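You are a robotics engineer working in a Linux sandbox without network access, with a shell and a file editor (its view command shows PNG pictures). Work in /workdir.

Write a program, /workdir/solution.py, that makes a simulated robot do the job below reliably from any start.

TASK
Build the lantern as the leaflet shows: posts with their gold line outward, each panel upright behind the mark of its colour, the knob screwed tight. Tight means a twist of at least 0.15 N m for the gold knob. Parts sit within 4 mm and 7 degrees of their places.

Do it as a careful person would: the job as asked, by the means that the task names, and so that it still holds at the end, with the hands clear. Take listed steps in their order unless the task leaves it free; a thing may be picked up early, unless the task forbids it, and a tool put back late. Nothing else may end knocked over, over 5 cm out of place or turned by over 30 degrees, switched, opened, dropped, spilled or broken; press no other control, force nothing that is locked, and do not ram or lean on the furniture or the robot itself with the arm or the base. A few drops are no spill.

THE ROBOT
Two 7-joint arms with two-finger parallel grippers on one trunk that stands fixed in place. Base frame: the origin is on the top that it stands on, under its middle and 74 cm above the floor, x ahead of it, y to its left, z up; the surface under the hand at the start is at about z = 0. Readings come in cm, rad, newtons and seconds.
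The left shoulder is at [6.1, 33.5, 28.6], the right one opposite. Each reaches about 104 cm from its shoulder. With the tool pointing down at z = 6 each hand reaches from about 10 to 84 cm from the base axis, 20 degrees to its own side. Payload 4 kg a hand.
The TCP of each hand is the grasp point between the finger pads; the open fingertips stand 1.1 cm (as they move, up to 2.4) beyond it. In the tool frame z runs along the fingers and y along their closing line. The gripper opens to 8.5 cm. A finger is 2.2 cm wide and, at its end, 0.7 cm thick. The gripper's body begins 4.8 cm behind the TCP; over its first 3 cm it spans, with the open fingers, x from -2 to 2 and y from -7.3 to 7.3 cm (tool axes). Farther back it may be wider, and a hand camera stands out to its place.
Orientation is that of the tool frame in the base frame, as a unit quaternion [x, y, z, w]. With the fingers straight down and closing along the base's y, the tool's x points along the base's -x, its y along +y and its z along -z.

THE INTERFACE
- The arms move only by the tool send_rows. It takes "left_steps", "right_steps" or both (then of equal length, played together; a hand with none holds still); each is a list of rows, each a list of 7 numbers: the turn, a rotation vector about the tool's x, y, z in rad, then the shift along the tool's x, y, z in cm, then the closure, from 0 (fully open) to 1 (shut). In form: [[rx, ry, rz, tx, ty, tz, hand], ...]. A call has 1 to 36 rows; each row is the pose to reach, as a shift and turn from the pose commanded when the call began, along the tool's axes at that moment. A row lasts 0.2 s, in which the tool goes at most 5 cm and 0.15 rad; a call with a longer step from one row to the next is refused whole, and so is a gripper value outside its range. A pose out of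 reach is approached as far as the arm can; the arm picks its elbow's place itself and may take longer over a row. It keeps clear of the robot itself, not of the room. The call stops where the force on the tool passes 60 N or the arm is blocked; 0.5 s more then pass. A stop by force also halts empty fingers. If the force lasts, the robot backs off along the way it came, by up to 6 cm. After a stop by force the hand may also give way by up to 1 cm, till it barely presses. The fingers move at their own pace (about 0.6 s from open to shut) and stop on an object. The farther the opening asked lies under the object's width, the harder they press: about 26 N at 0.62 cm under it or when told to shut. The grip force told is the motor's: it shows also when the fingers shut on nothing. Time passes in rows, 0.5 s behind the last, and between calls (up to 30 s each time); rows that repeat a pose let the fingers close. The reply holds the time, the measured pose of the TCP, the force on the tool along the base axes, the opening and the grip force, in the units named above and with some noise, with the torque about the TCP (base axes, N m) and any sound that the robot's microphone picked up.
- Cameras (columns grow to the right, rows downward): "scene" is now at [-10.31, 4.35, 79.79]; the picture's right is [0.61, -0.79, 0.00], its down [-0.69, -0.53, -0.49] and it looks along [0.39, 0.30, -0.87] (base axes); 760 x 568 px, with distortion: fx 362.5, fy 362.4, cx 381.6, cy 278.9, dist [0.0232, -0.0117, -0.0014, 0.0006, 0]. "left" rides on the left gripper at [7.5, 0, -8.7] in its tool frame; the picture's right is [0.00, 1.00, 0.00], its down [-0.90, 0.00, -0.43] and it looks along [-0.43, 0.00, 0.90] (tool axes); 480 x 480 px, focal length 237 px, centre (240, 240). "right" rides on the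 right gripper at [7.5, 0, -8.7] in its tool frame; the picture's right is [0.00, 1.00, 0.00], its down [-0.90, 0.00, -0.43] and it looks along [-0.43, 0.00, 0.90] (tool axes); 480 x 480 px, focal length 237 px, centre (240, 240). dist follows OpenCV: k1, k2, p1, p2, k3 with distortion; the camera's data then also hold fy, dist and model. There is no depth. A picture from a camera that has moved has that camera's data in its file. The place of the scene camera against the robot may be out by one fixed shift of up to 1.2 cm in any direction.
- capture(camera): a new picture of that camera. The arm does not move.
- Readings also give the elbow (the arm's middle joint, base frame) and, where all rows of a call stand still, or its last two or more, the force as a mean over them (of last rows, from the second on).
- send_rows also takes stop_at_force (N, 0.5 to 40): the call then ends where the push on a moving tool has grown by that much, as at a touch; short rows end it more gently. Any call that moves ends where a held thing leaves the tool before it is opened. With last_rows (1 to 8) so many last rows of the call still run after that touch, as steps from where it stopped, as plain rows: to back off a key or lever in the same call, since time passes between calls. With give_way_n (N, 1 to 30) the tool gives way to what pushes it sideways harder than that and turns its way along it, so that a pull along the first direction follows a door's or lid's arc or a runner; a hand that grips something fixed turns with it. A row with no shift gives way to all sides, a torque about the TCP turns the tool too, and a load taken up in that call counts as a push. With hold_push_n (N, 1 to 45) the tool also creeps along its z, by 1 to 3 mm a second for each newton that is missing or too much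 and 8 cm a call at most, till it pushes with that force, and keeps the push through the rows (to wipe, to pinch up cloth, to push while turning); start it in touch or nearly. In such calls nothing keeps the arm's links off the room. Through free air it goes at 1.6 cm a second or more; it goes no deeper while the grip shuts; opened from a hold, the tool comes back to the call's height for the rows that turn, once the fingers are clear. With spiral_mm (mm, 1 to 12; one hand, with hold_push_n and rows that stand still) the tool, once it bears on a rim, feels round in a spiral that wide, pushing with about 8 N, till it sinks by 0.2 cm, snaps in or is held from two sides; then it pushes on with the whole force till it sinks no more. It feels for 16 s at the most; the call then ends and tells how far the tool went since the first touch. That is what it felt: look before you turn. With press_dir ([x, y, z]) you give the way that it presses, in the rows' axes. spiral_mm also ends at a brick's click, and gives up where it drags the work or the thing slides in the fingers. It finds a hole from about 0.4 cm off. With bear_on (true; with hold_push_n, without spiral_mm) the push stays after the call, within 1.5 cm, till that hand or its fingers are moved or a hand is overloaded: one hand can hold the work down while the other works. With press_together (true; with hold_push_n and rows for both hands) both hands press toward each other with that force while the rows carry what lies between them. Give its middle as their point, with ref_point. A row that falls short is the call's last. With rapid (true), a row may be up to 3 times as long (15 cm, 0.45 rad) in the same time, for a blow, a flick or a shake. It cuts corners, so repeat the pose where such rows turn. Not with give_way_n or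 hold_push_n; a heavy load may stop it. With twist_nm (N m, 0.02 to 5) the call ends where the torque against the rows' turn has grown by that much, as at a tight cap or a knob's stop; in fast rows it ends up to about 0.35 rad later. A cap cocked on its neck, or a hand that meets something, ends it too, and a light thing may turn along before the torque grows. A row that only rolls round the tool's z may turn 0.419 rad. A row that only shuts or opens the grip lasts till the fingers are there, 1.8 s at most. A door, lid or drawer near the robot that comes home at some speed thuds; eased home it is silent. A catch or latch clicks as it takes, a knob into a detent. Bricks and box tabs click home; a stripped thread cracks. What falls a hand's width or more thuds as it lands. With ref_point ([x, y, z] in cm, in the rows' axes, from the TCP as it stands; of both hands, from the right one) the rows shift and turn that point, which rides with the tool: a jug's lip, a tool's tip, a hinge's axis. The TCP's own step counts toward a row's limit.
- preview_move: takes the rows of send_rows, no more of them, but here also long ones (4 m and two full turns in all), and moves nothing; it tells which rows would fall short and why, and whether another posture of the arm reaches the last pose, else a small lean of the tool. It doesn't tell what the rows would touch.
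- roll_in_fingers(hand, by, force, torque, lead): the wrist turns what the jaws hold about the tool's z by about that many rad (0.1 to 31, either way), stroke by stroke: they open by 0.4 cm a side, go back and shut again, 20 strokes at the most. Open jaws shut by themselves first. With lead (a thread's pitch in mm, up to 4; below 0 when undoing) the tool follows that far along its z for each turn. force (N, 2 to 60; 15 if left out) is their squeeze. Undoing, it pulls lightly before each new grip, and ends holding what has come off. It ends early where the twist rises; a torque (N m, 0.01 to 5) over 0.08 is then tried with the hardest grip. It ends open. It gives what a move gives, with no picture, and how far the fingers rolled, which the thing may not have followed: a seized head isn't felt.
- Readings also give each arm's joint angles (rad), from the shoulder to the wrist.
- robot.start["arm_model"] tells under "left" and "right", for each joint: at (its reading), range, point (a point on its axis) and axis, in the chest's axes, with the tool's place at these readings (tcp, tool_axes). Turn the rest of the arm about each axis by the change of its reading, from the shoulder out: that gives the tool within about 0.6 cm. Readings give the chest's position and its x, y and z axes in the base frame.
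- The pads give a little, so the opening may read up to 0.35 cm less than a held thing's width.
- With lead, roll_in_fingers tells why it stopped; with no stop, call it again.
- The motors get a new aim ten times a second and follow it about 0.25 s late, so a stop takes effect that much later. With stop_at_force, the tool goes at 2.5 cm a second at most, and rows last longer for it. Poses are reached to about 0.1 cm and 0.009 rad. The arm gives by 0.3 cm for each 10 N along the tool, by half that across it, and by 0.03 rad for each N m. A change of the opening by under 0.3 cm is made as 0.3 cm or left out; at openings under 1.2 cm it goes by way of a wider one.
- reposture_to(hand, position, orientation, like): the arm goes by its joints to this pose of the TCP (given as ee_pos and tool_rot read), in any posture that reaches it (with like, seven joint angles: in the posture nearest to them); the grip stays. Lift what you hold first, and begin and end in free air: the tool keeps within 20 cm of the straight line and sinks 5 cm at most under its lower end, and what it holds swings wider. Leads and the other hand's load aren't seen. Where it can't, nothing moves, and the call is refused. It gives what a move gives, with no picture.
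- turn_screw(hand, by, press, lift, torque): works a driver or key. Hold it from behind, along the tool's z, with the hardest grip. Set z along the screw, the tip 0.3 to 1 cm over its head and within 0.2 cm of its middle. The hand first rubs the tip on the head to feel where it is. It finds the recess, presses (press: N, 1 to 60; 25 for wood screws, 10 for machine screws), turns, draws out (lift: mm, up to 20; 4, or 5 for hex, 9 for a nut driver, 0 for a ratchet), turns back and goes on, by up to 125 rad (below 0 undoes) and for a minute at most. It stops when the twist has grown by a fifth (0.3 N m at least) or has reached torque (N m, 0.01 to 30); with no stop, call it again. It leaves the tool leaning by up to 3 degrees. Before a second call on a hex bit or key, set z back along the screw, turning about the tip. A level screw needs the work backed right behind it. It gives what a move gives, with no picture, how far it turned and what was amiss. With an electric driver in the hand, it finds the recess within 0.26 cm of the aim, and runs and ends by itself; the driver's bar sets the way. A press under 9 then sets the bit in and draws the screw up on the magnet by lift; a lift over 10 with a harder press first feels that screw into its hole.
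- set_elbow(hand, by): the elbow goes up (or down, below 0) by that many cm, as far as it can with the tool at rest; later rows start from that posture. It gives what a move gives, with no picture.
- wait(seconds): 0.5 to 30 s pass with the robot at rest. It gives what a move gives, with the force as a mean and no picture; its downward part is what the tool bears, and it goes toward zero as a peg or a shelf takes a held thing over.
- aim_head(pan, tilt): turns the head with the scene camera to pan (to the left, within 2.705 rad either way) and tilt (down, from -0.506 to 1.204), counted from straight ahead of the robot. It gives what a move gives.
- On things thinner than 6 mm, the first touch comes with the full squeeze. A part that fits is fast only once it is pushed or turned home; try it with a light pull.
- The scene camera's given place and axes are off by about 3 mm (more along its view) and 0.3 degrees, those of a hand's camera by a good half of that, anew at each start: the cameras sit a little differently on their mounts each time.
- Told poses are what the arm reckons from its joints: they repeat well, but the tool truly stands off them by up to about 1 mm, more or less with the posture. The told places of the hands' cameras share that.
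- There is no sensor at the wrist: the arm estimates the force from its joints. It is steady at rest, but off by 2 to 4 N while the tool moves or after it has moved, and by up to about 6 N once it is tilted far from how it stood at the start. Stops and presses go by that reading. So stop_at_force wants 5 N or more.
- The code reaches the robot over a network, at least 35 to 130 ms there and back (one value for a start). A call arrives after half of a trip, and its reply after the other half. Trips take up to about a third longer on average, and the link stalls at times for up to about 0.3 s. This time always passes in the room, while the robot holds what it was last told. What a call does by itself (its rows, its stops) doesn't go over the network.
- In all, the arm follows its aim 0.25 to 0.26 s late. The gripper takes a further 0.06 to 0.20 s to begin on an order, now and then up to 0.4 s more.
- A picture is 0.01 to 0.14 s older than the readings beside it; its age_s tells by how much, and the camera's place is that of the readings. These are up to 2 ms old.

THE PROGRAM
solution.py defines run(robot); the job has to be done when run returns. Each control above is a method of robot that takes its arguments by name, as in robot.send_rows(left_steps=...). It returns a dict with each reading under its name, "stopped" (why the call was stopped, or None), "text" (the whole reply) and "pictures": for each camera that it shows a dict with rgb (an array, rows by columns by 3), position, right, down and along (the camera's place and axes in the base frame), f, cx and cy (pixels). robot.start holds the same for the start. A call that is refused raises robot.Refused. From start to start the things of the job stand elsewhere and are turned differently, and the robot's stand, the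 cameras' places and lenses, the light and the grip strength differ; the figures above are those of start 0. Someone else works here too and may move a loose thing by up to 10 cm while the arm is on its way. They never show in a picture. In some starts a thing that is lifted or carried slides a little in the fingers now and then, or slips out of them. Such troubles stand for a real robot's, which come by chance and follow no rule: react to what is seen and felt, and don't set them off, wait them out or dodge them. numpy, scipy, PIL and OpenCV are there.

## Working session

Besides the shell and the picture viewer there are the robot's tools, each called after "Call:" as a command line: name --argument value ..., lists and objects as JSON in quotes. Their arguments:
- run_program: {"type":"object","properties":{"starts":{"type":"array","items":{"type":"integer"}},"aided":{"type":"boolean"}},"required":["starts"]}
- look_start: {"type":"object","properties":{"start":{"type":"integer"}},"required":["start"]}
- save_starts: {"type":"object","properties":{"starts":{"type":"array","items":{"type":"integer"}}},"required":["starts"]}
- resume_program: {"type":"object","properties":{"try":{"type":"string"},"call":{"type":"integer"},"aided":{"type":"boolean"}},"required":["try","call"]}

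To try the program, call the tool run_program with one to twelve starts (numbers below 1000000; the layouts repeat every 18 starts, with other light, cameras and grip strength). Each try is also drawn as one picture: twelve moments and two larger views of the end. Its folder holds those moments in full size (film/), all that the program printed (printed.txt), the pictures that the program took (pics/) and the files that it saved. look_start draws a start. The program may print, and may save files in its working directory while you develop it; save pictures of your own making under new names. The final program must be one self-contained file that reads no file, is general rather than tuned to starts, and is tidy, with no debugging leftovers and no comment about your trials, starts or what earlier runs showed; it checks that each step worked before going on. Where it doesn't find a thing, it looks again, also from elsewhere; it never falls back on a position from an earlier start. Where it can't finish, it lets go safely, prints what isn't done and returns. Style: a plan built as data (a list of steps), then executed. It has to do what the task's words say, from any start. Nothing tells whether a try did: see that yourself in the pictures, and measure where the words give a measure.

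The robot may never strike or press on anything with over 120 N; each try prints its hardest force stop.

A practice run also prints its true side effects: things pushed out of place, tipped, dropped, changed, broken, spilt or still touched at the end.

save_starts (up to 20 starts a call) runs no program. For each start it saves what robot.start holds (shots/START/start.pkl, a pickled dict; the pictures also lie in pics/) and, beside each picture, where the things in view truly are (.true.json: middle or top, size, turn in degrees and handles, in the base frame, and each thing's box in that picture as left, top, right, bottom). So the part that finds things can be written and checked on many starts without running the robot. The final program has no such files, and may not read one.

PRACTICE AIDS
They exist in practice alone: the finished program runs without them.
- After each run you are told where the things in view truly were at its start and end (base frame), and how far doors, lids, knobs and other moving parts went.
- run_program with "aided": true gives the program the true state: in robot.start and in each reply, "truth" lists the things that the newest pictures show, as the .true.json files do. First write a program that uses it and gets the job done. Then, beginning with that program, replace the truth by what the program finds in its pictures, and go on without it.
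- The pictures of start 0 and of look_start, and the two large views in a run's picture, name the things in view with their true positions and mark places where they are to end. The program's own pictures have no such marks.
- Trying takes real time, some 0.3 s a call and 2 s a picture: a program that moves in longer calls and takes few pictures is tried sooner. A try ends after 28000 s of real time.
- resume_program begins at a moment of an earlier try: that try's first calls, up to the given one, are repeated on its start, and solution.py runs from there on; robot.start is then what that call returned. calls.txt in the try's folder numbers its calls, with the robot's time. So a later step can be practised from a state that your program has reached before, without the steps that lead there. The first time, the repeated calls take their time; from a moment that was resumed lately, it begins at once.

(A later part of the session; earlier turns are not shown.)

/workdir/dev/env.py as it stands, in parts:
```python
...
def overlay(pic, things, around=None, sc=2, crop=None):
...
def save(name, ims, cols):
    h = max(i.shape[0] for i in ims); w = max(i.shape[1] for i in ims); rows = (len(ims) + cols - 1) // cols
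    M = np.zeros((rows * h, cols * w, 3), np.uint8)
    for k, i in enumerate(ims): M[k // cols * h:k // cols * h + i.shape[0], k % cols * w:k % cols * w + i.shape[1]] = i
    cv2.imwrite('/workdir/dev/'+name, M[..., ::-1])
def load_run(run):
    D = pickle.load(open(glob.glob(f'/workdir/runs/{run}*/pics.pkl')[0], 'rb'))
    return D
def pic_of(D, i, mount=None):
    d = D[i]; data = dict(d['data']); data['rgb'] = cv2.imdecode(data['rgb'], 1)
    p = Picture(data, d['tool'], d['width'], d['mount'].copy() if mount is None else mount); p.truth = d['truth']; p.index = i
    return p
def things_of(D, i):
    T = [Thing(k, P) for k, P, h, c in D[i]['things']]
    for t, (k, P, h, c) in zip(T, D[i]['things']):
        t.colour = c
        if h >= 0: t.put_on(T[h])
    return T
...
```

```bash
cd /workdir; cat src/f_room.py
```

```text
# ---------------------------------------------------------------- moving about and looking

KINDS = ["leaflet", "roof", "foot", "crown", "post rack", "carton", "panel rack", "lamp", "knob"]
BYSTANDERS, SMALL = ["leaflet", "carton"], ["lamp", "knob"]
CONTENTS = {"post rack": ("post", POST_SLOTS), "panel rack": ("panel", PANEL_SLOTS)}

# Views from high up: bearing from the arm's base in degrees, distance, lean in degrees.
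FIRST_VIEWS = [(100, 30, 0), (65, 30, 0), (55, 36, 30), (25, 36, 30), (20, 30, 0), (-25, 30, 0), (-70, 24, 0)]
FURTHER_VIEWS = [(bearing, distance, 20) for distance in (66, 50) for bearing in (55, 40, 25, 70, 10, 90, -15)]
# How far a pose may be off along and about its axes.
ON_TABLE, ANYHOW, MOUNT_PLAY = (0.5, 0.5, 0, 0, 0, 0.05), (0.5, 0.5, 0.5, 0.06, 0.06, 0.06), (0.2, 0.2, 0.2, 0.004, 0.004, 0.004)


class Observer:
    """Knows where the things are, and takes the hand and its camera round among them."""

    def __init__(self, robot):
        self.robot = robot
        self.arm, self.idle = Arm(robot, "left"), Arm(robot, "right")
        self.chain = self.arm.chain
        self.mount = np.zeros(6)
        self.things, self.lost, self.overview, self.marks = [], [], [], []
        self.load = None

    def all(self, kind):
        return [thing for thing in self.things if thing.kind == kind]

    def the(self, kind):
        return self.all(kind)[0]

    def standing(self, but=()):
        """The things that are not in the hand."""
        return [thing for thing in self.things if thing not in but and not (self.load and thing in self.load.part.group)]

    def space(self, without=None):
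        """The room left by the things, the wall behind the leaflet, the camera mast and the other arm."""
        pose, joints, _ = self.idle.chain.forward(self.idle.angles)
        fixed = [tube(self.chain.shoulder * (1, 1, 0), self.chain.shoulder + 4 * Z, 5.2),
                 tube((0, 0, 13), (-16, 0, 75), 4.5), box((-11, 9), 8, (0, 15)).skin(2),
                 tube(pose[:3, 3], joints[5], 10)]
        for leaflet in self.all("leaflet"):
            fixed.append(moved(leaflet.pose, np.array(list(product([-12], range(-60, 61, 3), range(0, 70, 3))))))
        return Space(self.chain, np.concatenate(fixed), self.standing(without.group if without else ()))

    def travel(self, pose, angles=None):
        """Takes the hand to a pose in free air, round everything known."""
        space = self.space()
        angles = space.follow([(pose, self.arm.opening)])[1] if angles is None else angles
        if angles is None:
            raise NoWay("a place is out of the arm's reach")
        at = self.arm.angles
        route = space.route(at, self.chain.exact(pose, angles), self.arm.opening, self.load)
        for stop in route:
            for between in np.linspace(at, stop, int(abs(stop - at)[:6].max()) + 2)[1:-1]:
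                self.arm.swing(between)
            self.arm.swing(stop, pose if stop is route[-1] else None)
            at = stop

    def picture(self, of_load=False):
        """A picture from here; a held part is masked out unless it is what is looked at."""
        picture = Picture(self.robot.capture(camera="left")["pictures"]["left"], self.arm.pose, self.arm.opening, self.mount)
        if self.load:
            self.load.part.move_to(self.arm.pose @ self.load.pose)
            if not of_load:
                picture.free = picture.without([self.load.part], margin=4)
        return picture

    def view(self, poses):
        """A picture from the first of some poses that the arm can get to, as a list of one or none."""
        for pose in poses:
            with suppress(NoWay):
                self.travel(pose)
                return [self.picture()]
        return []

    def high_view(self, bearing, distance, lean):
        place = shift(*self.chain.base, 42 if distance < 45 else 34) @ spin(Z, bearing * DEG) @ shift(distance)
        return self.view([place @ pointing_down(0, lean * DEG) @ spin(Z, 0.5)])

    def side_view(self, place, side, height, offset=0):
        """A picture of a place from above, with the camera toward one side of it."""
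        out = place[:2] - self.chain.base
        ahead = np.r_[out / norm(out), 0]
        return self.view(shift(*(place[:2] + out * (np.clip(norm(out), *span) / norm(out) - 1)), height + up)
                         @ spin(np.cross(ahead, Z), lean * DEG) @ spin(Z, side + turn) @ shift(offset) @ pointing_down(np.pi, 0)
                         for span, lean in (((24, 64), 0), ((32, 72), 20), ((40, 55), 0))
                         for up in (0, 6) for turn in (0, 0.45, -0.45))

    def close_views(self, things, count=2):
        """Pictures from the best places near the hand for seeing some things."""
        space, start, near, here = self.space(), self.arm.aim, self.arm.angles, self.picture()
        least = min(1.5, 0.8 * min(space.room(near, self.arm.opening, self.load)))

        def worth(way):
            seen = visible_edges(here.imagined(shift(*way) @ start), things, self.standing())[0]
            return len(seen) * np.exp(-norm(way) / 15)

        def free(way):
            for part in (0.25, 0.5, 0.75, 1):
                pose = shift(*way * part) @ start
                angles = self.chain.reach(pose, near)
                if angles is None or min(space.room(self.chain.exact(pose, angles), self.arm.opening, self.load)) < least:
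                    return False
            return True

        ways = []
        for way in sorted(np.array(list(product((0, 6, -6, 15, -15), (0, 6, -6, 15, -15), (0, 5)))), key=worth, reverse=True):
            if len(ways) < count and all(norm(way - other) > 5.5 for other in ways) and (not way.any() or free(way)):
                ways.append(way)
        pictures = [here]
        for way in filter(np.any, ways):
            self.arm.go(shift(*way) @ start)
            pictures.append(self.picture())
            self.arm.go(start)
        return pictures

    def views_round(self, place, height, offset):
        return [picture for side in (0.4, 2.0, 3.5, 5.1) for picture in self.side_view(place, side, height, offset)]

    def find(self, thing, pictures, middle, radius, fallen=False):
        """Searches for a thing round a place, by its colours and then its edges; tells whether it was found."""
        others, tried = self.standing(thing.group), []
        for score, pose in (search_fallen if fallen else search)(thing, pictures, others, middle, radius):
            if score > (0.08 if fallen else 0.45) and len(tried) < 6 and all(norm((pose - other)[:3]) > 1.5 for _, other in tried):
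                thing.move_to(pose)
                share = fit(thing, pictures, others + thing.group, 2 * np.array(ANYHOW if fallen else ON_TABLE), shift(*thing.middle),
                            reaches=(10, 8, 6, 4, 2) if thing.kind in BYSTANDERS else (5, 3, 2, 1.5), members=[thing])
                tried.append((score + share, thing.pose))
        merit, pose = max(tried, key=lambda pair: pair[0], default=(0, thing.pose))
        thing.move_to(pose)
        return merit > (0.5 if fallen else 0.7 if thing.kind in BYSTANDERS else 1.1)

    def locate(self, thing, pictures, mount_play=(0,) * 6):
        """Fits a thing that rests somewhere to pictures, searching round about if it isn't where it was."""
        firm = [member for member in thing.group if member is thing or thing.kind == "foot" and member.kind != "panel"]

        def fits(least):
            pose, mount = thing.pose, self.mount.copy()
            share = fit(thing, pictures, self.standing(), ON_TABLE, shift(*thing.middle), mount_play, members=firm)
            if share > least and agreement(firm, pictures, self.standing()) > 0:
                return True
            thing.move_to(pose)
            self.mount[:] = mount
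            return False

        before = thing.pose
        if not (fits(0.45) or self.find(thing, pictures, thing.place, 13) and fits(0.35)):
            thing.move_to(before)
            raise Trouble(f"the {thing.kind} is not where it was")

    def print_match(self, part, pictures):
        """How well a post's gold line or a panel's picture is seen where the part's pose has it."""
        others, found = self.standing([part]), []
        for picture in pictures:
            eye = moved(inv(part.pose), picture.pose[:3, 3])
            if part.kind == "post" and eye[0] > 0.15 * norm(eye):
                strips = moved(part.pose, np.array([[(0.6, y, z) for y in np.linspace(-0.3, 0.3, 9)] for z in np.arange(4, 11, 0.5)]))
                strips = strips[picture.shows(strips[:, 4], others)]
                found += list((picture.sample(picture.pixels(strips)) @ (0, 1, -1)).max(1) / 100) if len(strips) else []
            if part.kind == "panel":
                sign, spots = PANEL_PRINTS[part.colour]
                spots = moved(part.pose, np.array([(x, 0.2 * np.sign(eye[1]), z) for x, z in spots]))
                spots = spots[picture.shows(spots, others)]
                found += list(sign * self.colour_at(spots, [picture], []) @ (1, -1, 0) + (sign < 0)) if len(spots) else []
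        return np.median(found or [0.25])

    def tell_apart(self, part, changes, pictures, play):
        """Finds which of some turns of a part agrees best with its edges and its print; gives the share of edges seen."""
        def edges():
            return fit(part, pictures, self.standing([part]) + [part], play, part.pose @ shift(*part.shape.solid.middle), reaches=(3, 2, 1.5))

        best_fit(part, [part.pose @ change for change in changes], lambda: edges() + self.print_match(part, pictures))
        return edges()

    def examine(self, part):
        """Measures a part that may lie any way from close by; tells whether it is there."""
        pictures = self.views_round(part.middle, part.middle[2] + 17, 4)
        fit(part, pictures, self.standing([part]) + [part], ANYHOW, shift(*part.middle), reaches=(8, 5, 3, 2))
        share = self.tell_apart(part, part.shape.likenesses, pictures, ANYHOW)
        flat, corners = part.laid_flat(part.shape.hull.planes), part.shape.solid.corners
        if norm(moved(flat, corners) - moved(part.pose, corners), axis=1).max() < 0.45:
            part.move_to(flat)
        return share > 0.4 and agreement([part], pictures, self.standing([part]) + [part]) > 0

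    def colour_at(self, points, pictures, around):
        """The logarithms of red, green and blue at those points that the pictures show."""
        shown = [(picture, points[picture.shows(points, around)]) for picture in pictures]
        colours = [picture.sample(picture.pixels(some[:, None]))[:, 0] for picture, some in shown if len(some)]
        if not colours:
            raise Trouble("a colour can't be seen")
        return np.log(np.concatenate(colours) + 4)

    def red_or_cream(self, patches, pictures):
        """Sorts six patches of points into three red and three cream ones."""
        reds = np.array([np.median(self.colour_at(patch, pictures, self.standing()) @ (1, -1, 0)) for patch in patches])
        if np.diff(np.sort(reds)).argmax() != 2:
            raise Trouble("red and cream can't be told apart")
        return ["red" if red > np.median(reds) else "cream" for red in reds]

    def look_again(self):
        """Checks from high up that each thing is still where it was, and looks for the lost parts."""
        self.arm.grip(OPEN)
        self.overview = [picture for view in FIRST_VIEWS for picture in self.high_view(*view)]
        for thing in self.standing():
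            if not thing.holder and thing.kind not in BYSTANDERS:
                with suppress(Trouble):
                    self.locate(thing, self.overview)
        while self.lost:
            self.find_lost(*self.lost[-1])
            self.things += self.lost.pop()[0].group

    def lose(self, part, likely=()):
        """Notes that a part is no longer known to be anywhere, with the (pose, holder) pairs where it may be."""
        part.put_on(None)
        for thing in part.group:
            self.things.remove(thing)
        self.lost.append((part, likely))

    def find_lost(self, part, likely):
        """Looks for a part in the likely (pose, holder) places, then round where it was last seen, then everywhere."""
        last, around = part.pose, self.things + part.group
        pictures = self.views_round(part.middle, 30, 7)
        for pose, holder in likely:
            part.move_to(pose)
            share = fit(part, pictures, around, (0.1, 0.1, 0.1, 0.01, 0.01, 0.02), reaches=(2, 1.5))
            if share > 0.6 and agreement([part], pictures, around) > 0.25:
                part.move_to(pose)
                return part.put_on(holder)
        for (some, radius), fallen in product(((pictures, 22), (pictures + self.overview, 60)), (False, True)):
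            if self.find(part, some, last[:3, 3], radius, fallen) and (not fallen or self.examine(part)):
                return
        part.move_to(last)
        raise Trouble(f"the {part.kind} is lost")

    # ---- steps

    def park_idle_arm(self):
        """Draws the right hand up and back, out of the left arm's way."""
        pose = shift(z=36 - self.idle.aim[2, 3]) @ self.idle.aim
        self.idle.go(pose)
        out = pose[:2, 3] - self.idle.chain.base
        self.idle.go(shift(*(out * (20 / norm(out) - 1))) @ pose)

    def survey(self):
        """Finds every thing, going to further views while one is missing."""
        self.arm.go(shift(z=max(0, 38 - self.arm.aim[2, 3])) @ self.arm.aim)
        self.arm.grip(OPEN)
        self.things = []
        self.overview = [picture for view in FIRST_VIEWS for picture in self.high_view(*view)]
        for view in [*FURTHER_VIEWS, None]:
            for kind in KINDS:
                if not self.all(kind):
                    thing = Thing(kind, np.eye(4))
                    content, slots = CONTENTS.get(kind, (None, []))
                    for slot in slots:
                        Thing(content, slot, thing)
                    areas = [(foot.place, 35) for foot in self.all("foot") if kind in SMALL] + [(self.chain.base + (35, 10), 68)]
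                    if any(self.find(thing, self.overview, *area) for area in areas):
                        self.things += thing.group
            missing = [kind for kind in KINDS if kind not in BYSTANDERS and not self.all(kind)]
            if not missing:
                return
            self.overview += self.high_view(*view) if view else []
        raise Trouble("not found: " + ", ".join(missing))

    def read_foot(self):
        """Corrects the camera's mount from views all round the foot, and reads the marks' colours."""
        foot = self.the("foot")
        out = foot.place[:2] - self.chain.base
        pictures = [picture for side, height in ((2.4, 27), (0.8, 27), (-0.8, 27), (-2.4, 27), (-2.4, 36), (0.8, 36))
                    for picture in self.side_view(foot.place, np.arctan2(out[1], out[0]) + side, height)]
        if len(pictures) < 3:
            raise Trouble("the foot can't be seen from enough sides")
        self.locate(foot, pictures, MOUNT_PLAY)
        mark = np.array([(7.24, y, FOOT_TOP) for y in (-1, 0, 1)])
        self.marks = self.red_or_cream([moved(foot.pose @ side, mark) for side in SIDES], pictures)

    def both_sides(self, rack, across):
        """Measures a rack in pictures from two opposite sides."""
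        pictures = [picture for side in (across, across + np.pi)
                    for picture in self.side_view(rack.place, heading(rack.pose) + side, 24, offset=4)]
        self.locate(rack, pictures)
        return pictures

    def read_posts(self):
        """Finds the side of each post that bears the gold line."""
        rack = self.the("post rack")
        pictures = self.both_sides(rack, 0)
        for post in rack.load:
            self.tell_apart(post, turns(np.eye(4), 2), pictures, (0.1, 0.1, 0, 0, 0, 0.02))

    def read_panels(self):
        """Tells the red panels from the cream ones."""
        rack = self.the("panel rack")
        pictures = self.both_sides(rack, np.pi / 2)
        faces = np.array(list(product((-2.2, -1.8, 1.8, 2.2), (-0.3, 0.3), range(3, 10))))
        colours = self.red_or_cream([moved(panel.pose, faces) for panel in rack.load], pictures + self.overview)
        for panel, colour in zip(rack.load, colours):
            panel.colour = colour
```

```bash
cd /workdir; cat src/g_build.py
```

```text
# ---------------------------------------------------------------- handling the parts

Load = namedtuple("Load", "part pose move home holder")
Fitting = namedtuple("Fitting", "kind colour seats descent")
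# Heights above the place where a part is let go: from where it comes down, where it begins to enter,
# and below which it finds the rest of its way alone; fall is how far it then still has to slide.
Descent = namedtuple("Descent", "drop entry free fall", defaults=[0])

ON_TO_TOP, INTO_RACK = Descent(3, 0, 0.7), Descent(12.5, 1.6, 0.8)
POKES = [(0, 0)] + [(r * np.cos(a), r * np.sin(a)) for r, n in ((0.1, 4), (0.2, 8), (0.33, 10), (0.48, 12))
                    for a in np.arange(n) * 2 * np.pi / n]
IN_HAND = (0.3, 0.05, 0.5, 0.005, 0.04, 0.02)
THREAD_PITCH_MM, SNUG_NM, TIGHT_NM, LAST_TURN = 1.0, 0.12, 0.2, 0.7


class Builder(Observer):
    """Takes the parts to their places."""

    def __init__(self, robot):
        super().__init__(robot)
        self.way_out = None
        self.variety = 0

    def moves(self, parts, places, handling, drop):
        return choose_moves(parts, places, handling, drop, self.space, self.variety) if parts and all(places) else []

    # ---- taking up

    def look_at(self, part):
        """Measures a part that is about to be gripped."""
        pictures, bearer = self.close_views([part]), part.holder or part
        try:
            self.locate(bearer, pictures)
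        except Trouble:
            self.lose(bearer, [(bearer.pose, None)])
            raise
        if part.holder and part.kind == "post":
            fit(part, pictures, self.things, (0.2, 0.2, 0, 0, 0, 0.02), reaches=(3, 2, 1.5))
        if part.holder and part.kind == "panel":
            slot = part.pose
            fit(part, pictures, self.things, (0.2, 0.05, 0, 0.04, 0, 0.005), reaches=(6, 4, 2, 1.5))
            part.move_to(slot @ shift((inv(slot) @ part.pose)[0, 3]))

    def approach(self, move):
        """Brings the open fingers round a part; gives up if it is no longer where the grip was planned for."""
        part, planned = move.part, move.part.pose
        ready = planned @ move.grasp @ shift(z=-BACK_OFF)
        self.travel(ready, self.chain.reach(ready, move.pick_angles))
        self.arm.grip(move.handling.opening)
        self.look_at(part)
        if part.shape.repeat == 0 and tilt(part.pose) < 0.1:
            part.move_to(shift(*part.place) @ spin(Z, heading(planned)))
        change = unscrew(inv(planned) @ part.pose)
        if norm(change[:3]) > 0.8 or norm(change[3:]) > 0.1:
            return False
        self.way_out = ready[:3, 3]
        self.arm.go(part.pose @ move.grasp, step=1.0, stop_at_force=15)
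        return True

    def pinch(self, move):
        self.arm.grip(0)
        width = move.handling.width
        if not max(width - 0.65, width / 2) < self.arm.width < width + 0.3:
            self.arm.grip(move.handling.opening)
            raise Trouble(f"the fingers did not close on the {move.part.kind} as expected")

    def take(self, move, drop):
        """Grips a part, lifts it and brings it over its goal."""
        part = move.part
        self.pinch(move)
        along_pads = unscrew(inv(self.arm.pose) @ part.pose @ move.grasp) * (1, 0, 1, 0, 1, 0)
        self.load = Load(part, screw(along_pads) @ inv(move.grasp), move, part.pose, part.holder)
        self.arm.held = self.arm.width
        part.put_on(None)
        self.way_out = self.arm.aim[:3, 3] + move.handling.rise * Z
        self.arm.go(shift(z=min(2.5, move.handling.rise / 2)) @ self.arm.aim, step=0.7)
        self.back_out()
        above = shift(z=drop) @ move.goal @ move.grasp
        self.travel(above, self.chain.reach(above, move.place_angles))

    def back_out(self):
        """Leaves a tight place by the way that the hand came."""
        place, self.way_out = self.way_out, None
        if place is not None:
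            self.arm.go_to(place)

    # ---- setting down

    def measure_load(self):
        """Corrects where the held part sits in the fingers."""
        part, picture = self.load.part, self.picture(of_load=True)
        best_fit(part, [shift(z=-slide) @ part.pose for slide in (0, 0.4, 0.8)],
                 lambda: fit(part, [picture], [part], IN_HAND, self.arm.pose, reaches=(6, 4, 2, 1.5, 1.5)))
        self.load = self.load._replace(pose=inv(self.arm.pose) @ part.pose)

    def lower(self, goal, descent):
        """Brings the held part straight down to its place, feeling for the way in where it catches."""
        def height():
            return (self.arm.pose @ self.load.pose)[2, 3] - goal[2, 3]

        self.measure_load()
        self.way_out = self.arm.aim[:3, 3]
        start = deepest = descent.entry + 0.8
        middle, poke = np.zeros(2), 0
        while poke < len(POKES):
            line = shift(*(middle + POKES[poke])) @ goal @ inv(self.load.pose)
            self.arm.go(shift(z=start) @ line)
            self.arm.line(shift(z=0 if descent.fall else -0.8) @ line, step=0.15, stop_at_force=7)
            reached = height()
            if reached < descent.free:
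                return
            self.arm.go(shift(z=reached + 0.6) @ line)
            self.measure_load()
            start = height()
            if reached < deepest - 0.3:
                middle, poke, deepest = middle + POKES[poke], 0, reached
            poke += 1
        raise Trouble(f"the {self.load.part.kind} does not go into its place")

    def hand_over(self, goal, holder):
        """Notes that the held part now stands at its goal."""
        load, self.load, self.arm.held = self.load, None, 0
        load.part.move_to(goal)
        load.part.put_on(holder)
        self.way_out = (self.arm.aim @ shift(z=-BACK_OFF))[:3, 3]

    def let_go(self, goal, holder=None):
        opening = self.load.move.handling.opening
        self.hand_over(goal, holder)
        self.arm.grip(opening)
        self.back_out()

    def check_seated(self, part):
        """Measures a part that has been let go against its seat."""
        pictures = self.close_views([part])
        self.locate(part.holder, pictures)
        seat = part.pose
        share = fit(part, pictures, self.things, (0.1, 0.1, 0.3, 0.02, 0.02, 0.03))
        miss = unscrew(inv(seat) @ part.pose)
        part.move_to(seat)
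        if share < 0.3 or norm(miss[:3]) > 0.4 or norm(miss[3:]) > 7 * DEG:
            self.lose(part, [(seat, part.holder)])
            raise Trouble(f"the {part.kind} does not sit in its place")

    # ---- moving a part to where it can be gripped well

    def bare_spots(self, part, radius, span):
        """Places on the bare table for a part, the roomiest and nearest first."""
        grid = np.array([xy for xy in product(range(-70, 71, 2), repeat=2) if span[0] <= np.hypot(*xy) <= span[1]]) + self.chain.base
        rooms = cKDTree(self.space(part).points[:, :2]).query(grid)[0] - radius
        disc = np.concatenate([tube((0, 0, 0), (0, 0, 0), r)[:12] for r in (radius / 2, radius + 2.5)])
        points = disc + np.c_[grid, np.zeros(len(grid))][:, None]
        bare = norm(points[..., :2] - part.middle[:2], axis=-1) < part.shape.solid.radius + 2.5
        for picture in self.overview:
            v, u, seen = picture.cells(points, picture.free)
            bare |= seen & (picture.maps[v, u, 0] > 0.5)
        costs = np.where(bare.all(1) & (rooms > 1), norm(grid - part.place[:2], axis=1) / 5 - np.minimum(rooms, 10), np.inf)
        spots = []
        for i in np.argsort(costs):
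            if len(spots) < 4 and costs[i] < costs.min() + 1 + self.variety and all(norm(grid[i] - spot) > 5 for spot in spots):
                spots.append(grid[i])
        return spots

    def stand_up(self, part, span):
        """A move that stands a part upright on a bare place or, if it is a panel, in its rack; with holder and descent."""
        if part.kind == "panel":
            holder, descent = self.the("panel rack"), INTO_RACK
            goals = [goal for slot in PANEL_SLOTS for goal in turns(holder.pose @ slot, 2)
                     if all(norm(goal[:3, 3] - panel.place) > 1 for panel in holder.load)]
        else:
            holder, descent = None, ON_TO_TOP
            spots = self.bare_spots(part, norm(part.shape.solid.corners[:, :2], axis=1).max(), span)
            goals = [goal for spot in spots for goal in turns(shift(*spot) @ spin(Z, heading(part.pose)), 1 if part.kind == "foot" else 12)]
        options = (self.moves([part], [goals], handling, descent.drop) for handling in REGRIPS[part.kind])
        return next(((moves[0], holder, descent) for moves in options if moves), None)

    def lay_down(self, part, span):
        """A move that lays a fallen part so that it can be stood up; a panel goes on the post rack, its top jutting out."""
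        solid, planes, pose = part.shape.solid, part.shape.hull.planes, part.pose
        flat = part.laid_flat(planes[abs(planes[:, 2]) < 0.01])
        flat = spin(Z, -np.arctan2(flat[1, 2], flat[0, 2])) @ shift(*-moved(flat, solid.middle)[:2]) @ flat
        if part.kind == "panel":
            beds = [side @ shift(POST_RACK[k % 2] / 2 - 1.8, 0, POST_RACK[2]) @ flat
                    for k, side in enumerate(turns(self.the("post rack").pose, 4))]
        else:
            beds = [side @ flat for spot in self.bare_spots(part, solid.radius + 2, (40, 56))[:2] for side in turns(shift(*spot), 6)]
        good = []
        for bed in beds:
            part.move_to(bed)
            good += [bed] if self.stand_up(part, span) else []
        part.move_to(pose)
        moves = self.moves([part], [good], FLAT_GRIPS[part.kind], ON_TO_TOP.drop)
        return (moves[0], None, ON_TO_TOP) if moves else None

    def set_aside(self, part, span=(32, 55)):
        """Brings a part one move nearer to standing upright within easy reach; tells whether there is such a move."""
        for _ in range(3):
            plan = self.stand_up(part, span) or tilt(part.pose) > 0.3 and part.kind in FLAT_GRIPS and self.lay_down(part, span)
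            if not plan:
                return False
            move, holder, descent = plan
            if self.approach(move):
                self.take(move, descent.drop)
                self.lower(move.goal, descent)
                self.let_go(move.goal, holder)
                if holder:
                    self.check_seated(part)
                elif part.kind != "post":
                    self.look_at(part)
                elif not self.examine(part):
                    self.lose(part)
                    raise Trouble("the post did not stay where it was put")
                return True
        raise Trouble(f"the {part.kind} keeps moving")

    def bring(self, fitting):
        """Takes the next loose part of a kind down into a free seat; gives the seat's pose."""
        foot, descent = self.the("foot"), fitting.descent
        parts = [part for part in self.all(fitting.kind) if part.holder is not foot and part.colour == fitting.colour]
        taken = [inv(foot.pose) @ part.pose for part in foot.load if part.kind == fitting.kind]
        seats = [poses for poses, mark in zip(fitting.seats, self.marks)
                 if fitting.colour in (None, mark) and all(norm((poses[0] - pose)[:3, 3]) > 2 for pose in taken)]
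        for _ in range(7):
            if any(self.set_aside(part) for part in parts if tilt(part.pose) > 0.3):
                continue
            moves = self.moves([part for part in parts if tilt(part.pose) <= 0.3],
                               [[shift(z=descent.fall) @ foot.pose @ pose for pose in poses] for poses in seats],
                               HANDLING[fitting.kind], descent.drop)
            if not moves and not any(self.set_aside(part) for part in parts if tilt(part.pose) <= 0.3):
                self.lose(parts[0], [(parts[0].pose, parts[0].holder)])
                raise Trouble(f"no grip takes the {fitting.kind} off its place")
            if moves and self.approach(moves[0]):
                goal = inv(foot.pose) @ moves[0].goal
                self.take(moves[0], descent.drop)
                if self.has_moved(foot):
                    self.travel(shift(z=descent.drop) @ foot.pose @ goal @ moves[0].grasp)
                    self.has_moved(foot)
                self.lower(foot.pose @ goal, descent)
                return shift(z=-descent.fall) @ foot.pose @ goal
        raise Trouble(f"the {fitting.kind} can't be taken up")

    def has_moved(self, thing):
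        """Looks past the held part at a thing; as that hides much, only a clear change is believed."""
        before = thing.pose
        self.locate(thing, self.close_views([thing]))
        change = unscrew(inv(before) @ thing.pose)
        if norm(change[:3]) < 0.4 and norm(change[3:]) < 0.06:
            thing.move_to(before)
            return False
        return True

    # ---- the knob

    def roll(self, knob, by, torque):
        """Rolls the knob down its thread; tells whether it has met that torque."""
        met = self.arm.call("roll_in_fingers", None, hand=self.arm.side, by=by, force=15, lead=THREAD_PITCH_MM, torque=torque)
        self.arm.closure = 1 - self.arm.opening / OPEN
        sunk = self.arm.reply["fingers rolled"] / (2 * np.pi) * THREAD_PITCH_MM / 10
        knob.move_to(shift(z=max(KNOB_SEAT - knob.place[2], -sunk)) @ knob.pose)
        return met

    def turn_home(self, move):
        """Gives the knob its last turn, bearing down on it so that the lantern stays put."""
        self.arm.grip(move.handling.opening)
        if self.arm.angles[6] > 0:
            self.arm.go(self.arm.aim @ spin(Z, -1.5))
        self.pinch(move)
        self.arm.rows([self.arm.aim @ spin(Z, LAST_TURN * part) for part in ramp(np.arange(24), 5, 20)], hold_push_n=9)
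        self.arm.grip(move.handling.opening)

    # ---- getting over troubles

    def put_back(self):
        load = self.load
        above = shift(z=load.move.handling.rise) @ load.home @ load.move.grasp
        self.travel(above, self.chain.reach(above, load.move.pick_angles))
        self.lower(load.home, INTO_RACK if load.holder else ON_TO_TOP)
        self.let_go(load.home, load.holder)

    def free_hand(self):
        """Gets the hand high up with nothing in it."""
        if self.arm.held:
            with suppress(Slipped):
                self.back_out()
                self.put_back()
        if self.load:
            load, self.load = self.load, None
            load.part.move_to(self.arm.pose @ load.pose)
            foot = self.the("foot")
            seats = [foot.pose @ poses[0] for fitting in FITTINGS if fitting.kind == load.part.kind for poses in fitting.seats]
            under = [shift(z=seat[2, 3] - load.move.goal[2, 3]) @ load.move.goal for seat in seats
                     if norm((seat - load.move.goal)[:2, 3]) < 0.5]
            self.lose(load.part, [(load.home, load.holder)] + [(seat, foot) for seat in under])
        self.back_out()
        with suppress(Trouble):
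            self.withdraw()

    def recover(self):
        self.variety += 1
        self.free_hand()
        if self.things:
            self.look_again()

    def give_up(self):
        """Sets down whatever is still held, gently, and draws the hand back."""
        with suppress(Trouble):
            self.free_hand()
        with suppress(Trouble):
            if self.arm.held:
                self.arm.line(shift(z=-(self.arm.aim @ self.load.pose)[2, 3]) @ self.arm.aim, step=0.3, stop_at_force=7)
                self.let_go(self.arm.pose @ self.load.pose)
            self.withdraw()

    # ---- steps

    def position_foot(self):
        """Moves the foot by its rod if it stands too near the arm or too far from it to build on."""
        foot = self.the("foot")
        if not 25 < norm(foot.place[:2] - self.chain.base) < 62:
            self.look_again()
            if not self.set_aside(foot, (27, 60)):
                raise NoWay("there is no room for the foot")

    def assemble(self, fitting, number=1):
        """Sees to it that so many parts of a kind sit in their seats."""
        foot = self.the("foot")
        while sum(part.kind == fitting.kind and part.colour == fitting.colour for part in foot.load) < number:
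            seat = self.bring(fitting)
            part = self.load.part
            self.let_go(seat, foot)
            self.check_seated(part)

    def screw_knob(self, fitting):
        """Starts the knob on the rod's thread, runs it down, turns it tight and tries that it holds."""
        foot, knob = self.the("foot"), self.the("knob")
        if knob.holder is foot:
            moves = self.moves([knob], [[knob.pose]], HANDLING["knob"], 1)
            if not (moves and self.approach(moves[0])):
                raise Trouble("the knob can't be reached")
            move = moves[0]
        else:
            seat = self.bring(fitting)
            move = self.load.move
            self.hand_over(seat, foot)
        if not any(self.roll(knob, 4 * np.pi, SNUG_NM) for _ in range(6)):
            self.back_out()
            self.check_seated(knob)
            raise Trouble("the knob turns without getting tight")
        self.turn_home(move)
        tight = self.roll(knob, 0.3, TIGHT_NM)
        self.back_out()
        knob.move_to(foot.pose @ shift(z=KNOB_SEAT))
        self.check_seated(knob)
        if not tight:
            raise Trouble("the knob is not tight yet")

    def withdraw(self):
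        self.arm.go(shift(z=max(0, 34 - self.arm.aim[2, 3])) @ self.arm.aim)


# ---------------------------------------------------------------- the plan

# Seats are in the foot's frame. A panel is let go while the fingers at its edges are still above the posts.
LAMP = Fitting("lamp", None, [turns(shift(z=FOOT_TOP), 18)], Descent(20, ROD_TOP - FOOT_TOP, 1.5))
POST = Fitting("post", None, [[corner @ shift(z=FOOT_TOP - TENON)] for corner in CORNERS], Descent(5, TENON, 0.7))
RED_PANEL = Fitting("panel", "red", [turns(side @ shift(6.235, 0, FOOT_TOP) @ spin(Z, np.pi / 2), 2) for side in SIDES],
                    Descent(10, 8.2, 3.0, 4.0))
CREAM_PANEL = RED_PANEL._replace(colour="cream")
CROWN = Fitting("crown", None, [turns(shift(z=CROWN_SEAT), 6)], Descent(9.5, ROD_TOP - CROWN_SEAT, 0.4))
ROOF = Fitting("roof", None, [turns(shift(z=ROOF_SEAT), 6)], Descent(7.5, ROD_TOP - ROOF_SEAT, 0.6))
KNOB = Fitting("knob", None, [turns(shift(z=ROD_TOP), 12)], ON_TO_TOP)
FITTINGS = [LAMP, POST, RED_PANEL, CROWN, ROOF, KNOB]

Step = namedtuple("Step", "name action arguments", defaults=[()])
PLAN = [
    Step("park the right arm", Builder.park_idle_arm),
    Step("find the parts", Builder.survey),
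    Step("read the foot's marks", Builder.read_foot),
    Step("read the posts' gold lines", Builder.read_posts),
    Step("read the panels' colours", Builder.read_panels),
    Step("put the lamp over the rod", Builder.assemble, [LAMP]),
    Step("have the foot within easy reach", Builder.position_foot),
    *(Step(f"set post {n}", Builder.assemble, [POST, n]) for n in range(1, 7)),
    *(Step(f"slide in red panel {n}", Builder.assemble, [RED_PANEL, n]) for n in range(1, 4)),
    *(Step(f"slide in cream panel {n}", Builder.assemble, [CREAM_PANEL, n]) for n in range(1, 4)),
    Step("put on the crown", Builder.assemble, [CROWN]),
    Step("put on the roof", Builder.assemble, [ROOF]),
    Step("screw the knob tight", Builder.screw_knob, [KNOB]),
    Step("take the hand clear", Builder.withdraw),
]
TRIES = 6


def carry_out(builder, step):
    """Does one step, getting over its troubles; tells whether it worked."""
    for attempt in range(TRIES):
        try:
            if attempt:
                builder.recover()
            step.action(builder, *step.arguments)
            builder.variety = 0
            return True
        except Trouble as trouble:
            print(f"{step.name}: {trouble}")
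    return False


def run(robot):
    builder = Builder(robot)
    for index, step in enumerate(PLAN):
        if not carry_out(builder, step):
            builder.give_up()
            print("Not done:", "; ".join(rest.name for rest in PLAN[index:]))
            return
    print("The lantern is built.")
```

```bash
cd /workdir; head -70 runs/022_start21/log.txt | cut -c1-220; cat dev/env.py
```

```text
SURVEY #2
  search leaflet 0.82 [66.4 26.8 0.0]
  fit leaflet [5, 6] s0.61 d [0.17 -1.53 0.00] [0 0 -5] z 0.00 
  fit leaflet [5, 6] s0.62 d [-0.97 -1.51 0.00] [0 0 -58] z 0.00 
  fit leaflet [5, 6] s0.62 d [-1.15 -2.04 0.00] [0 0 -71] z 0.00 
  fit leaflet [5, 6] s0.49 d [-0.07 -0.66 0.00] [0 0 -26] z 0.00 
  fit leaflet [5, 6] s0.50 d [-2.07 -1.48 0.00] [0 0 85] z 0.00 
  fit leaflet [5, 6] s0.26 d [-1.08 -0.14 0.00] [0 0 -39] z 0.00 
  search roof 0.88 [29.2 28.9 0.0]
  fit roof [5, 6] s0.64 d [-0.10 0.02 0.00] [0 0 24] z 0.00 T [0.25 0.05 0.00] yaw -0.0 tilt 0/0
  fit roof [5, 6] s0.27 d [0.33 -0.12 0.00] [0 0 -10] z 0.00 T [1.26 -0.22 0.00] yaw -18.7 tilt 0/0
  fit roof [5, 6] s0.34 d [0.13 0.13 0.00] [0 0 17] z 0.00 T [-0.55 2.70 0.00] yaw 0.4 tilt 0/0
  fit roof [5, 6] s0.32 d [-0.17 -0.09 0.00] [0 0 -76] z 0.00 T [-23.25 -18.75 0.00] yaw -8.1 tilt 0/0
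  fit roof [5, 6] s0.35 d [0.63 -0.31 0.00] [0 0 -19] z 0.00 T [-26.45 -48.21 0.00] yaw 29.1 tilt 0/0
  fit roof [5, 6] s0.32 d [-0.11 0.20 0.00] [0 0 -33] z 0.00 T [-23.13 -18.39 0.00] yaw -9.0 tilt 0/0
  search foot 0.76 [52.2 47.6 0.0]
  fit foot [5, 6] s0.72 d [-0.23 0.30 0.00] [0 0 -102] z 0.00 T [0.30 0.14 0.05] yaw 0.4 tilt 0/0
  fit foot [5, 6] s0.39 d [-0.30 0.43 0.00] [0 0 -26] z 0.00 T [-17.66 -22.89 0.05] yaw -11.1 tilt 0/0
  fit foot [5, 6] s0.40 d [-0.48 -0.17 0.00] [0 0 14] z 0.00 T [-17.55 -22.85 0.05] yaw -9.4 tilt 0/0
  fit foot [5, 6] s0.28 d [-0.21 -0.24 0.00] [0 0 -5] z 0.00 T [8.59 49.12 0.05] yaw -21.0 tilt 0/0
  search crown 0.83 [70.8 69.9 0.0]
  fit crown [5, 6] s0.42 d [0.77 0.08 0.00] [0 0 -26] z 0.00 T [0.59 0.74 0.00] yaw -10.5 tilt 0/0
  fit crown [5, 6] s0.72 d [-0.07 0.48 0.00] [0 0 -112] z 0.00 T [0.44 0.34 0.00] yaw 0.4 tilt 0/0
  fit crown [5, 6] s0.35 d [-0.24 0.50 0.00] [0 0 -22] z 0.00 T [1.70 2.21 0.00] yaw -3.1 tilt 0/0
  fit crown [5, 6] s0.30 d [-0.13 0.25 0.00] [0 0 132] z 0.00 T [2.16 3.76 0.00] yaw -16.8 tilt 0/0
  fit crown [5, 6] s0.23 d [-0.08 -0.27 0.00] [0 0 -24] z 0.00 T [27.47 72.46 0.00] yaw -19.8 tilt 0/0
  fit crown [5, 6] s0.27 d [-0.17 -0.22 0.00] [0 0 11] z 0.00 T [29.22 71.12 0.00] yaw -18.8 tilt 0/0
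  search post rack 0.71 [53.7 76.6 0.0]
  fit post rack [5, 6] s0.62 d [-0.25 0.19 0.00] [0 0 2] z 0.00 
  fit post rack [5, 6] s0.60 d [0.01 -0.30 0.00] [0 0 -36] z 0.00 
  fit post rack [5, 6] s0.52 d [-0.38 -0.94 0.00] [0 0 -31] z 0.00 
  fit post rack [5, 6] s0.32 d [-0.25 -0.17 0.00] [0 0 28] z 0.00 
  fit post rack [5, 6] s0.43 d [-0.04 0.17 0.00] [0 0 50] z 0.00 
  fit post rack [5, 6] s0.34 d [-0.10 0.25 0.00] [0 0 -18] z 0.00 
  search carton 0.78 [42.7 -4.6 0.0]
  fit carton [5, 6] s0.42 d [0.35 -0.87 0.00] [0 0 53] z 0.00 T [0.09 0.17 0.00] yaw 0.2 tilt 0/0
  fit carton [5, 6] s0.40 d [-0.06 -1.50 0.00] [0 0 125] z 0.00 T [-1.39 -0.95 0.00] yaw 3.7 tilt 0/0
  fit carton [5, 6] s0.28 d [-0.55 -0.06 0.00] [0 0 38] z 0.00 T [-4.70 -4.19 0.00] yaw 64.2 tilt 0/0
  fit carton [5, 6] s0.48 d [-0.52 -1.51 0.00] [0 0 -175] z 0.00 T [-0.03 0.05 0.00] yaw -0.2 tilt 0/0
  fit carton [5, 6] s0.32 d [-0.48 -0.54 0.00] [0 0 82] z 0.00 T [1.12 -2.43 0.00] yaw -21.7 tilt 0/0
  fit carton [5, 6] s0.33 d [-0.44 0.62 0.00] [0 0 -2] z 0.00 T [-3.33 -2.27 0.00] yaw 67.8 tilt 0/0
  search panel rack 0.71 [25.6 49.4 0.0]
  fit panel rack [5, 6] s0.77 d [-0.08 -0.10 0.00] [0 0 6] z 0.00 
  fit panel rack [5, 6] s0.17 d [0.40 -0.20 0.00] [0 0 -97] z 0.00 
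  fit panel rack [5, 6] s0.32 d [0.19 0.22 0.00] [0 0 -20] z 0.00 
  fit panel rack [5, 6] s0.14 d [0.60 -0.27 0.00] [0 0 -51] z 0.00 
  fit panel rack [5, 6] s0.16 d [0.21 -0.21 0.00] [0 0 -88] z 0.00 
  fit panel rack [5, 6] s0.13 d [0.16 0.10 0.00] [0 0 -13] z 0.00 
  search lamp 0.79 [58.7 62.0 0.0]
  fit lamp [5, 6] s0.80 d [-0.17 -0.04 0.00] [0 0 6] z 0.00 T [0.32 0.20 0.00] yaw -0.0 tilt 0/0
  search knob 0.82 [38.1 57.7 0.0]
  fit knob [5, 6] s0.80 d [0.08 0.09 0.00] [0 0 2] z 0.00 T [0.26 0.14 0.05] yaw 0.0 tilt 0/0
  fit knob [5, 6] s0.46 d [-0.00 -0.07 0.29] [-93 -0 0] z 1.33 T [1.11 0.07 0.37] yaw -0.0 tilt 0/90
  fit knob [5, 6] s0.34 d [0.00 -0.07 0.07] [-55 -0 0] z 1.33 T [0.76 -0.06 0.37] yaw 0.0 tilt 0/90
  fit knob [5, 6] s0.67 d [0.00 0.17 0.37] [28 0 -0] z 1.33 T [-19.29 -4.65 0.37] yaw 0.0 tilt 0/90
  fit knob [5, 6] s0.50 d [0.00 -0.11 -0.15] [-16 0 0] z 1.33 T [-15.33 35.28 0.37] yaw -0.0 tilt 0/90
  fit knob [5, 6] s0.48 d [0.00 -0.13 -0.06] [-86 0 0] z 1.33 T [-16.80 33.57 0.37] yaw -0.0 tilt 0/90
READ_FOOT #19
  fit foot [11, 12] s0.89 d [0.20 -0.10 0.00] [0 0 -3] z 0.00 T [0.09 0.04 0.05] yaw 0.6 tilt 0/0
READ_POSTS #32
  fit post rack [13, 14] s0.48 d [0.01 0.04 0.00] [0 0 -1] z 0.00 
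  best post [13, 14] [0.85 0.43] d [-0.06 0.16 -0.00] [-0 -0 -3140] z 0.90 T [1.82 1.32 -0.10] yaw 179.8 tilt 0/0
  fit post [13, 14] s0.43 d [0.02 -0.01 -0.00] [0 0 4] z 0.90 T [1.81 1.34 -0.10] yaw 179.5 tilt 0/0
  best post [13, 14] [0.61 0.23] d [0.05 0.11 -0.00] [0 0 3141] z 0.90 T [1.82 1.20 -0.10] yaw 179.9 tilt 0/0
  fit post [13, 14] s0.25 d [-0.02 -0.01 -0.00] [0 0 -2] z 0.90 T [1.85 1.19 -0.10] yaw -180.0 tilt 0/0
  best post [13, 14] [0.17 0.14] d [-0.16 0.08 -0.00] [0 0 3136] z 0.90 T [1.65 1.33 -0.10] yaw -179.8 tilt 0/0
  fit post [13, 14] s0.28 d [0.02 0.00 -0.00] [0 0 1] z 0.90 T [1.63 1.34 -0.10] yaw -179.9 tilt 0/0
  best post [13, 14] [0.65 0.17] d [-0.07 0.16 -0.00] [0 0 2] z 0.90 T [1.54 1.57 -0.10] yaw -0.2 tilt 0/0
  fit post [13, 14] s0.42 d [-0.05 0.03 -0.00] [0 0 7] z 0.90 T [1.53 1.63 -0.10] yaw -0.6 tilt 0/0
  best post [13, 14] [0.46 0.01] d [0.07 0.02 -0.00] [0 0 2] z 0.90 T [1.51 1.36 -0.10] yaw -0.3 tilt 0/0
import pickle, glob, json, time, sys
for f in ['a_geometry','b_things','c_arm','d_vision','e_plan','f_room','g_build']: exec(compile(open(f'/workdir/src/{f}.py').read(), f, 'exec'))
np.set_printoptions(precision=3, suppress=True, linewidth=170)
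def tool_of(r, side='left'):
    T = shift(*r[side+'_ee_pos']); T[:3,:3] = Rotation.from_quat(r[side+'_tool_rot']).as_matrix(); return T
def survey(run):
    V = pickle.load(open(glob.glob(f'/workdir/runs/{run}/views.pkl')[0],'rb')); mount = np.zeros(6)
    truth = {}
    for p, r, t in V:
        for x in t or []: truth[(x['name'], tuple(x['centre']))] = x
    return [Picture(p, tool_of(r), r['left_gripper_width'], mount) for p, r, t in V], list(truth.values())
def true_thing(t):
    kind = t['name'].split()[-1]
    P = shift(t['centre'][0], t['centre'][1], t['foot_top_z'][0]) @ spin(Z, t['yaw']*DEG)
    if kind == 'post': P = P @ shift(0.16)
    if kind == 'knob' and t['tilt'] > 45: P = P @ shift(0, 1.65, 1.33) @ spin(X, np.pi/2)
    th = Thing(kind, P); th.colour = t['name'].split()[0]; return th
def overlay(pic, things, around=None, sc=2, crop=None):
    im = cv2.resize(np.clip(pic.rgb,0,255).astype(np.uint8), None, fx=sc, fy=sc, interpolation=cv2.INTER_CUBIC)
    if things:
        pt, n, px, f = find_edges(pic, things, around or things, 1.5)
        for a, b, ok in zip(pic.pixels(pt), px, f):
            cv2.circle(im, tuple(((a+.5)*sc).astype(int)), 1, (0,255,0) if ok and norm(a-b)<.8 else (255,0,255), -1)
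    if crop is not None:
        c, h = ((pic.pixels(crop[0])+.5)*sc).astype(int), int(crop[1]*sc)
        im = np.pad(im, ((h,h),(h,h),(0,0))); c = np.clip(c, 0, 480*sc); im = im[c[1]:c[1]+2*h, c[0]:c[0]+2*h]
    return im
def save(name, ims, cols):
    h = max(i.shape[0] for i in ims); w = max(i.shape[1] for i in ims); rows = (len(ims) + cols - 1) // cols
    M = np.zeros((rows * h, cols * w, 3), np.uint8)
    for k, i in enumerate(ims): M[k // cols * h:k // cols * h + i.shape[0], k % cols * w:k % cols * w + i.shape[1]] = i
    cv2.imwrite('/workdir/dev/'+name, M[..., ::-1])
def load_run(run):
    D = pickle.load(open(glob.glob(f'/workdir/runs/{run}*/pics.pkl')[0], 'rb'))
    return D
def pic_of(D, i, mount=None):
    d = D[i]; data = dict(d['data']); data['rgb'] = cv2.imdecode(data['rgb'], 1)
    p = Picture(data, d['tool'], d['width'], d['mount'].copy() if mount is None else mount); p.truth = d['truth']; p.index = i
    return p
def things_of(D, i):
    T = [Thing(k, P) for k, P, h, c in D[i]['things']]
    for t, (k, P, h, c) in zip(T, D[i]['things']):
        t.colour = c
        if h >= 0: t.put_on(T[h])
    return T
class Fake:
    def __init__(s, n): s.start = pickle.load(open(f'/workdir/shots/{n}/start.pkl', 'rb'))
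def fake_job(n):
    job = Builder(Fake(n)); idle = job.idle
    pose = shift(z=36 - idle.aim[2, 3]) @ idle.aim; out = pose[:2, 3] - idle.chain.base
    pose = shift(*(out * (20 / norm(out) - 1))) @ pose
    q = idle.angles
    for t in np.linspace(0, 1, 10): q = idle.chain.exact(shift(*(pose[:3,3]-idle.aim[:3,3])*t) @ idle.aim, q)
    idle.reply = dict(idle.reply); idle.reply['right_joint angles'] = q; idle.reply['right_ee_pos'] = pose[:3, 3]
    return job
def topview(things, marks=(), sc=5):
    im = np.full((120*sc, 120*sc, 3), 255, np.uint8); px = lambda p: (np.c_[105 - p[:,1], 105 - p[:,0]] * sc).astype(np.int32)
    col = dict(any=(90,90,90), red=(220,30,30), brown=(100,60,40), tan=(220,180,120), white=(200,200,200), gold=(230,190,0))
    for r in (25, 62, 84): cv2.circle(im, tuple(px(np.array([[6,33]]))[0]), r*sc, (180,180,255))
    cv2.circle(im, tuple(px(np.array([[6,33]]))[0]), 5*sc, (0,0,255))
    for t in things:
        for pc in t.shape.solid.pieces: cv2.fillConvexPoly(im, cv2.convexHull(px(moved(t.pose, pc.corners))), col[pc.colour])
    for k, m in enumerate(marks): cv2.putText(im, str(k), tuple(px(np.array([m]))[0]), 0, 0.5, (0,120,0), 2)
    return im
```

```bash
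cd /workdir/dev; sed -n 70,110p ../runs/022_start21/log.txt | cut -c1-200; cat > t19.py <<'E'
exec(open('/workdir/dev/env.py').read())
D = load_run('022_start21')
T = things_of(D, 15)
rack = [t for t in T if t.kind=='post rack'][0]
ims=[]
for i in (0,1,2,3,13,14):
    p = pic_of(D, i)
    ims.append(overlay(p, rack.group, T, sc=2, crop=(rack.middle+4*Z, 110)))
save('o.png', ims, 3)
E
python t19.py
```

```text
  best post [13, 14] [0.46 0.01] d [0.07 0.02 -0.00] [0 0 2] z 0.90 T [1.51 1.36 -0.10] yaw -0.3 tilt 0/0
  fit post [13, 14] s0.20 d [0.05 0.00 -0.00] [0 0 1] z 0.90 T [1.55 1.33 -0.10] yaw -0.3 tilt 0/0
  best post [13, 14] [0.21 0.19] d [0.13 0.18 -0.00] [0 0 7] z 0.90 T [1.75 1.41 -0.10] yaw -0.5 tilt 0/0
  fit post [13, 14] s0.34 d [-0.00 0.01 -0.00] [0 0 2] z 0.90 T [1.75 1.42 -0.10] yaw -0.6 tilt 0/0
READ_PANELS #36
  fit panel rack [15, 16] s0.81 d [0.13 -0.11 0.00] [0 0 -1] z 0.00 
ASSEMBLE #41 lamp
 moves lamp ['4.5@40'] q [-0.17 1.17 0.00 1.04 0.68 1.29 0.90] [0.13 0.86 0.00 1.77 0.93 0.91 0.66] 2.0s
  fit lamp [17, 18] s0.83 d [0.25 0.15 0.00] [0 0 6] z 0.00 T [0.08 0.05 0.00] yaw 0.0 tilt 0/0
  fit foot [19, 20] s0.91 d [-0.00 0.00 0.00] [0 0 1] z 0.00 T [0.10 0.04 0.05] yaw 0.5 tilt 0/0
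LOWER #59
  best lamp [21] [0.77 0.38 0.27] d [0.02 -0.06 0.09] [-2 4 -4] z 22.08 T [0.09 0.08 -0.08] yaw -0.0 tilt 0/0
   #65 send t168 [52.07 46.85 4.81] e [0.02 -0.01 0.91] F [3 2 2] w 3.81 TOUCH
CHECK_SEATED #67 lamp
  fit foot [22, 23] s0.84 d [0.05 0.02 0.00] [0 0 -1] z 0.00 T [0.08 -0.01 0.05] yaw 0.6 tilt 0/0
  fit lamp [22, 23] s0.90 d [-0.02 -0.01 0.03] [-3 3 1] z 2.03 T [0.10 -0.02 -0.03] yaw -0.0 tilt 0/0
ASSEMBLE #71 post
 moves post ['2.9@-18', '2.9@-10', '3.0@-18', '3.2@-18', '3.3@-18', '3.4@-10'] q [-0.79 0.62 0.00 1.64 -0.02 0.57 0.06] [-0.15 0.44 0.00 2.00 0.50 0.67 -1.68] 2.8s
  fit post rack [25, 26] s0.56 d [0.06 -0.04 0.00] [0 0 3] z 0.00 
  fit post [25, 26] s0.32 d [-0.02 0.02 -0.00] [0 0 -1] z 0.90 T [1.76 1.39 -0.10] yaw -0.7 tilt 0/0
   #85 send t200 [47.49 73.97 13.31] e [-0.02 -0.04 0.04] F [2 3 2] w 0.0 stopped in row 3 (left hand): the held thing left the tool; the commanded pose is now the measured one
  TROUBLE assemble the part slipped out of the fingers
RECOVER #85
  fit roof [32, 33] s0.81 d [0.10 -0.11 0.00] [0 0 0] z 0.00 T [0.10 0.05 0.00] yaw -0.0 tilt 0/0
  fit foot [32, 33] s0.84 d [-0.09 -0.03 0.00] [0 0 3] z 0.00 T [0.11 0.08 0.05] yaw 0.4 tilt 0/0
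  fit crown [32, 33] s0.76 d [0.24 0.22 0.00] [0 0 10] z 0.00 T [0.17 0.15 0.00] yaw -0.1 tilt 0/0
  fit post rack [32, 33] s0.68 d [-0.08 -0.23 0.00] [0 0 -3] z 0.00 
  fit panel rack [32, 33] s0.88 d [0.01 0.03 0.00] [0 0 -2] z 0.00 
  fit knob [32, 33] s0.81 d [0.15 0.09 0.00] [-0 -0 -2] z 0.00 T [0.11 0.04 0.05] yaw 0.0 tilt 0/0
ASSEMBLE #102 post
 moves post ['3.0@-10', '3.4@-18', '3.5@-10', '3.6@-18', '3.7@-10', '3.7@-18'] q [-0.69 0.69 0.00 1.44 0.01 0.84 -0.05] [-0.49 0.53 0.00 1.76 -0.17 0.96 2.30] 1.8s
  fit post rack [35, 36] s0.59 d [0.02 0.09 0.00] [0 0 3] z 0.00 
  fit post [35, 36] s0.25 d [-0.06 -0.19 -0.00] [0 0 -4] z 0.90 T [1.66 1.31 -0.10] yaw -179.8 tilt 0/0
   #114 send t257 [51.05 70.49 13.87] e [-0.00 -0.03 -0.03] F [0 2 1] w 0.0 stopped in row 3 (left hand): the held thing left the tool; the commanded pose is now the measured one
  TROUBLE assemble the part slipped out of the fingers
RECOVER #114
  fit roof [42, 43] s0.81 d [-0.01 -0.00 0.00] [0 0 1] z 0.00 T [0.10 0.06 0.00] yaw -0.1 tilt 0/0
  fit foot [42, 43] s0.85 d [-0.01 0.00 0.00] [0 0 -0] z 0.00 T [0.12 0.09 0.05] yaw 0.5 tilt 0/0
  fit crown [42, 43] s0.82 d [0.01 0.00 0.00] [0 0 -11] z 0.00 T [0.16 0.15 0.00] yaw 0.5 tilt 0/0
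  fit post rack [42, 43] s0.68 d [-0.02 -0.11 0.00] [0 0 -2] z 0.00 
  fit panel rack [42, 43] s0.94 d [-0.01 -0.00 0.00] [0 0 0] z 0.00 
```

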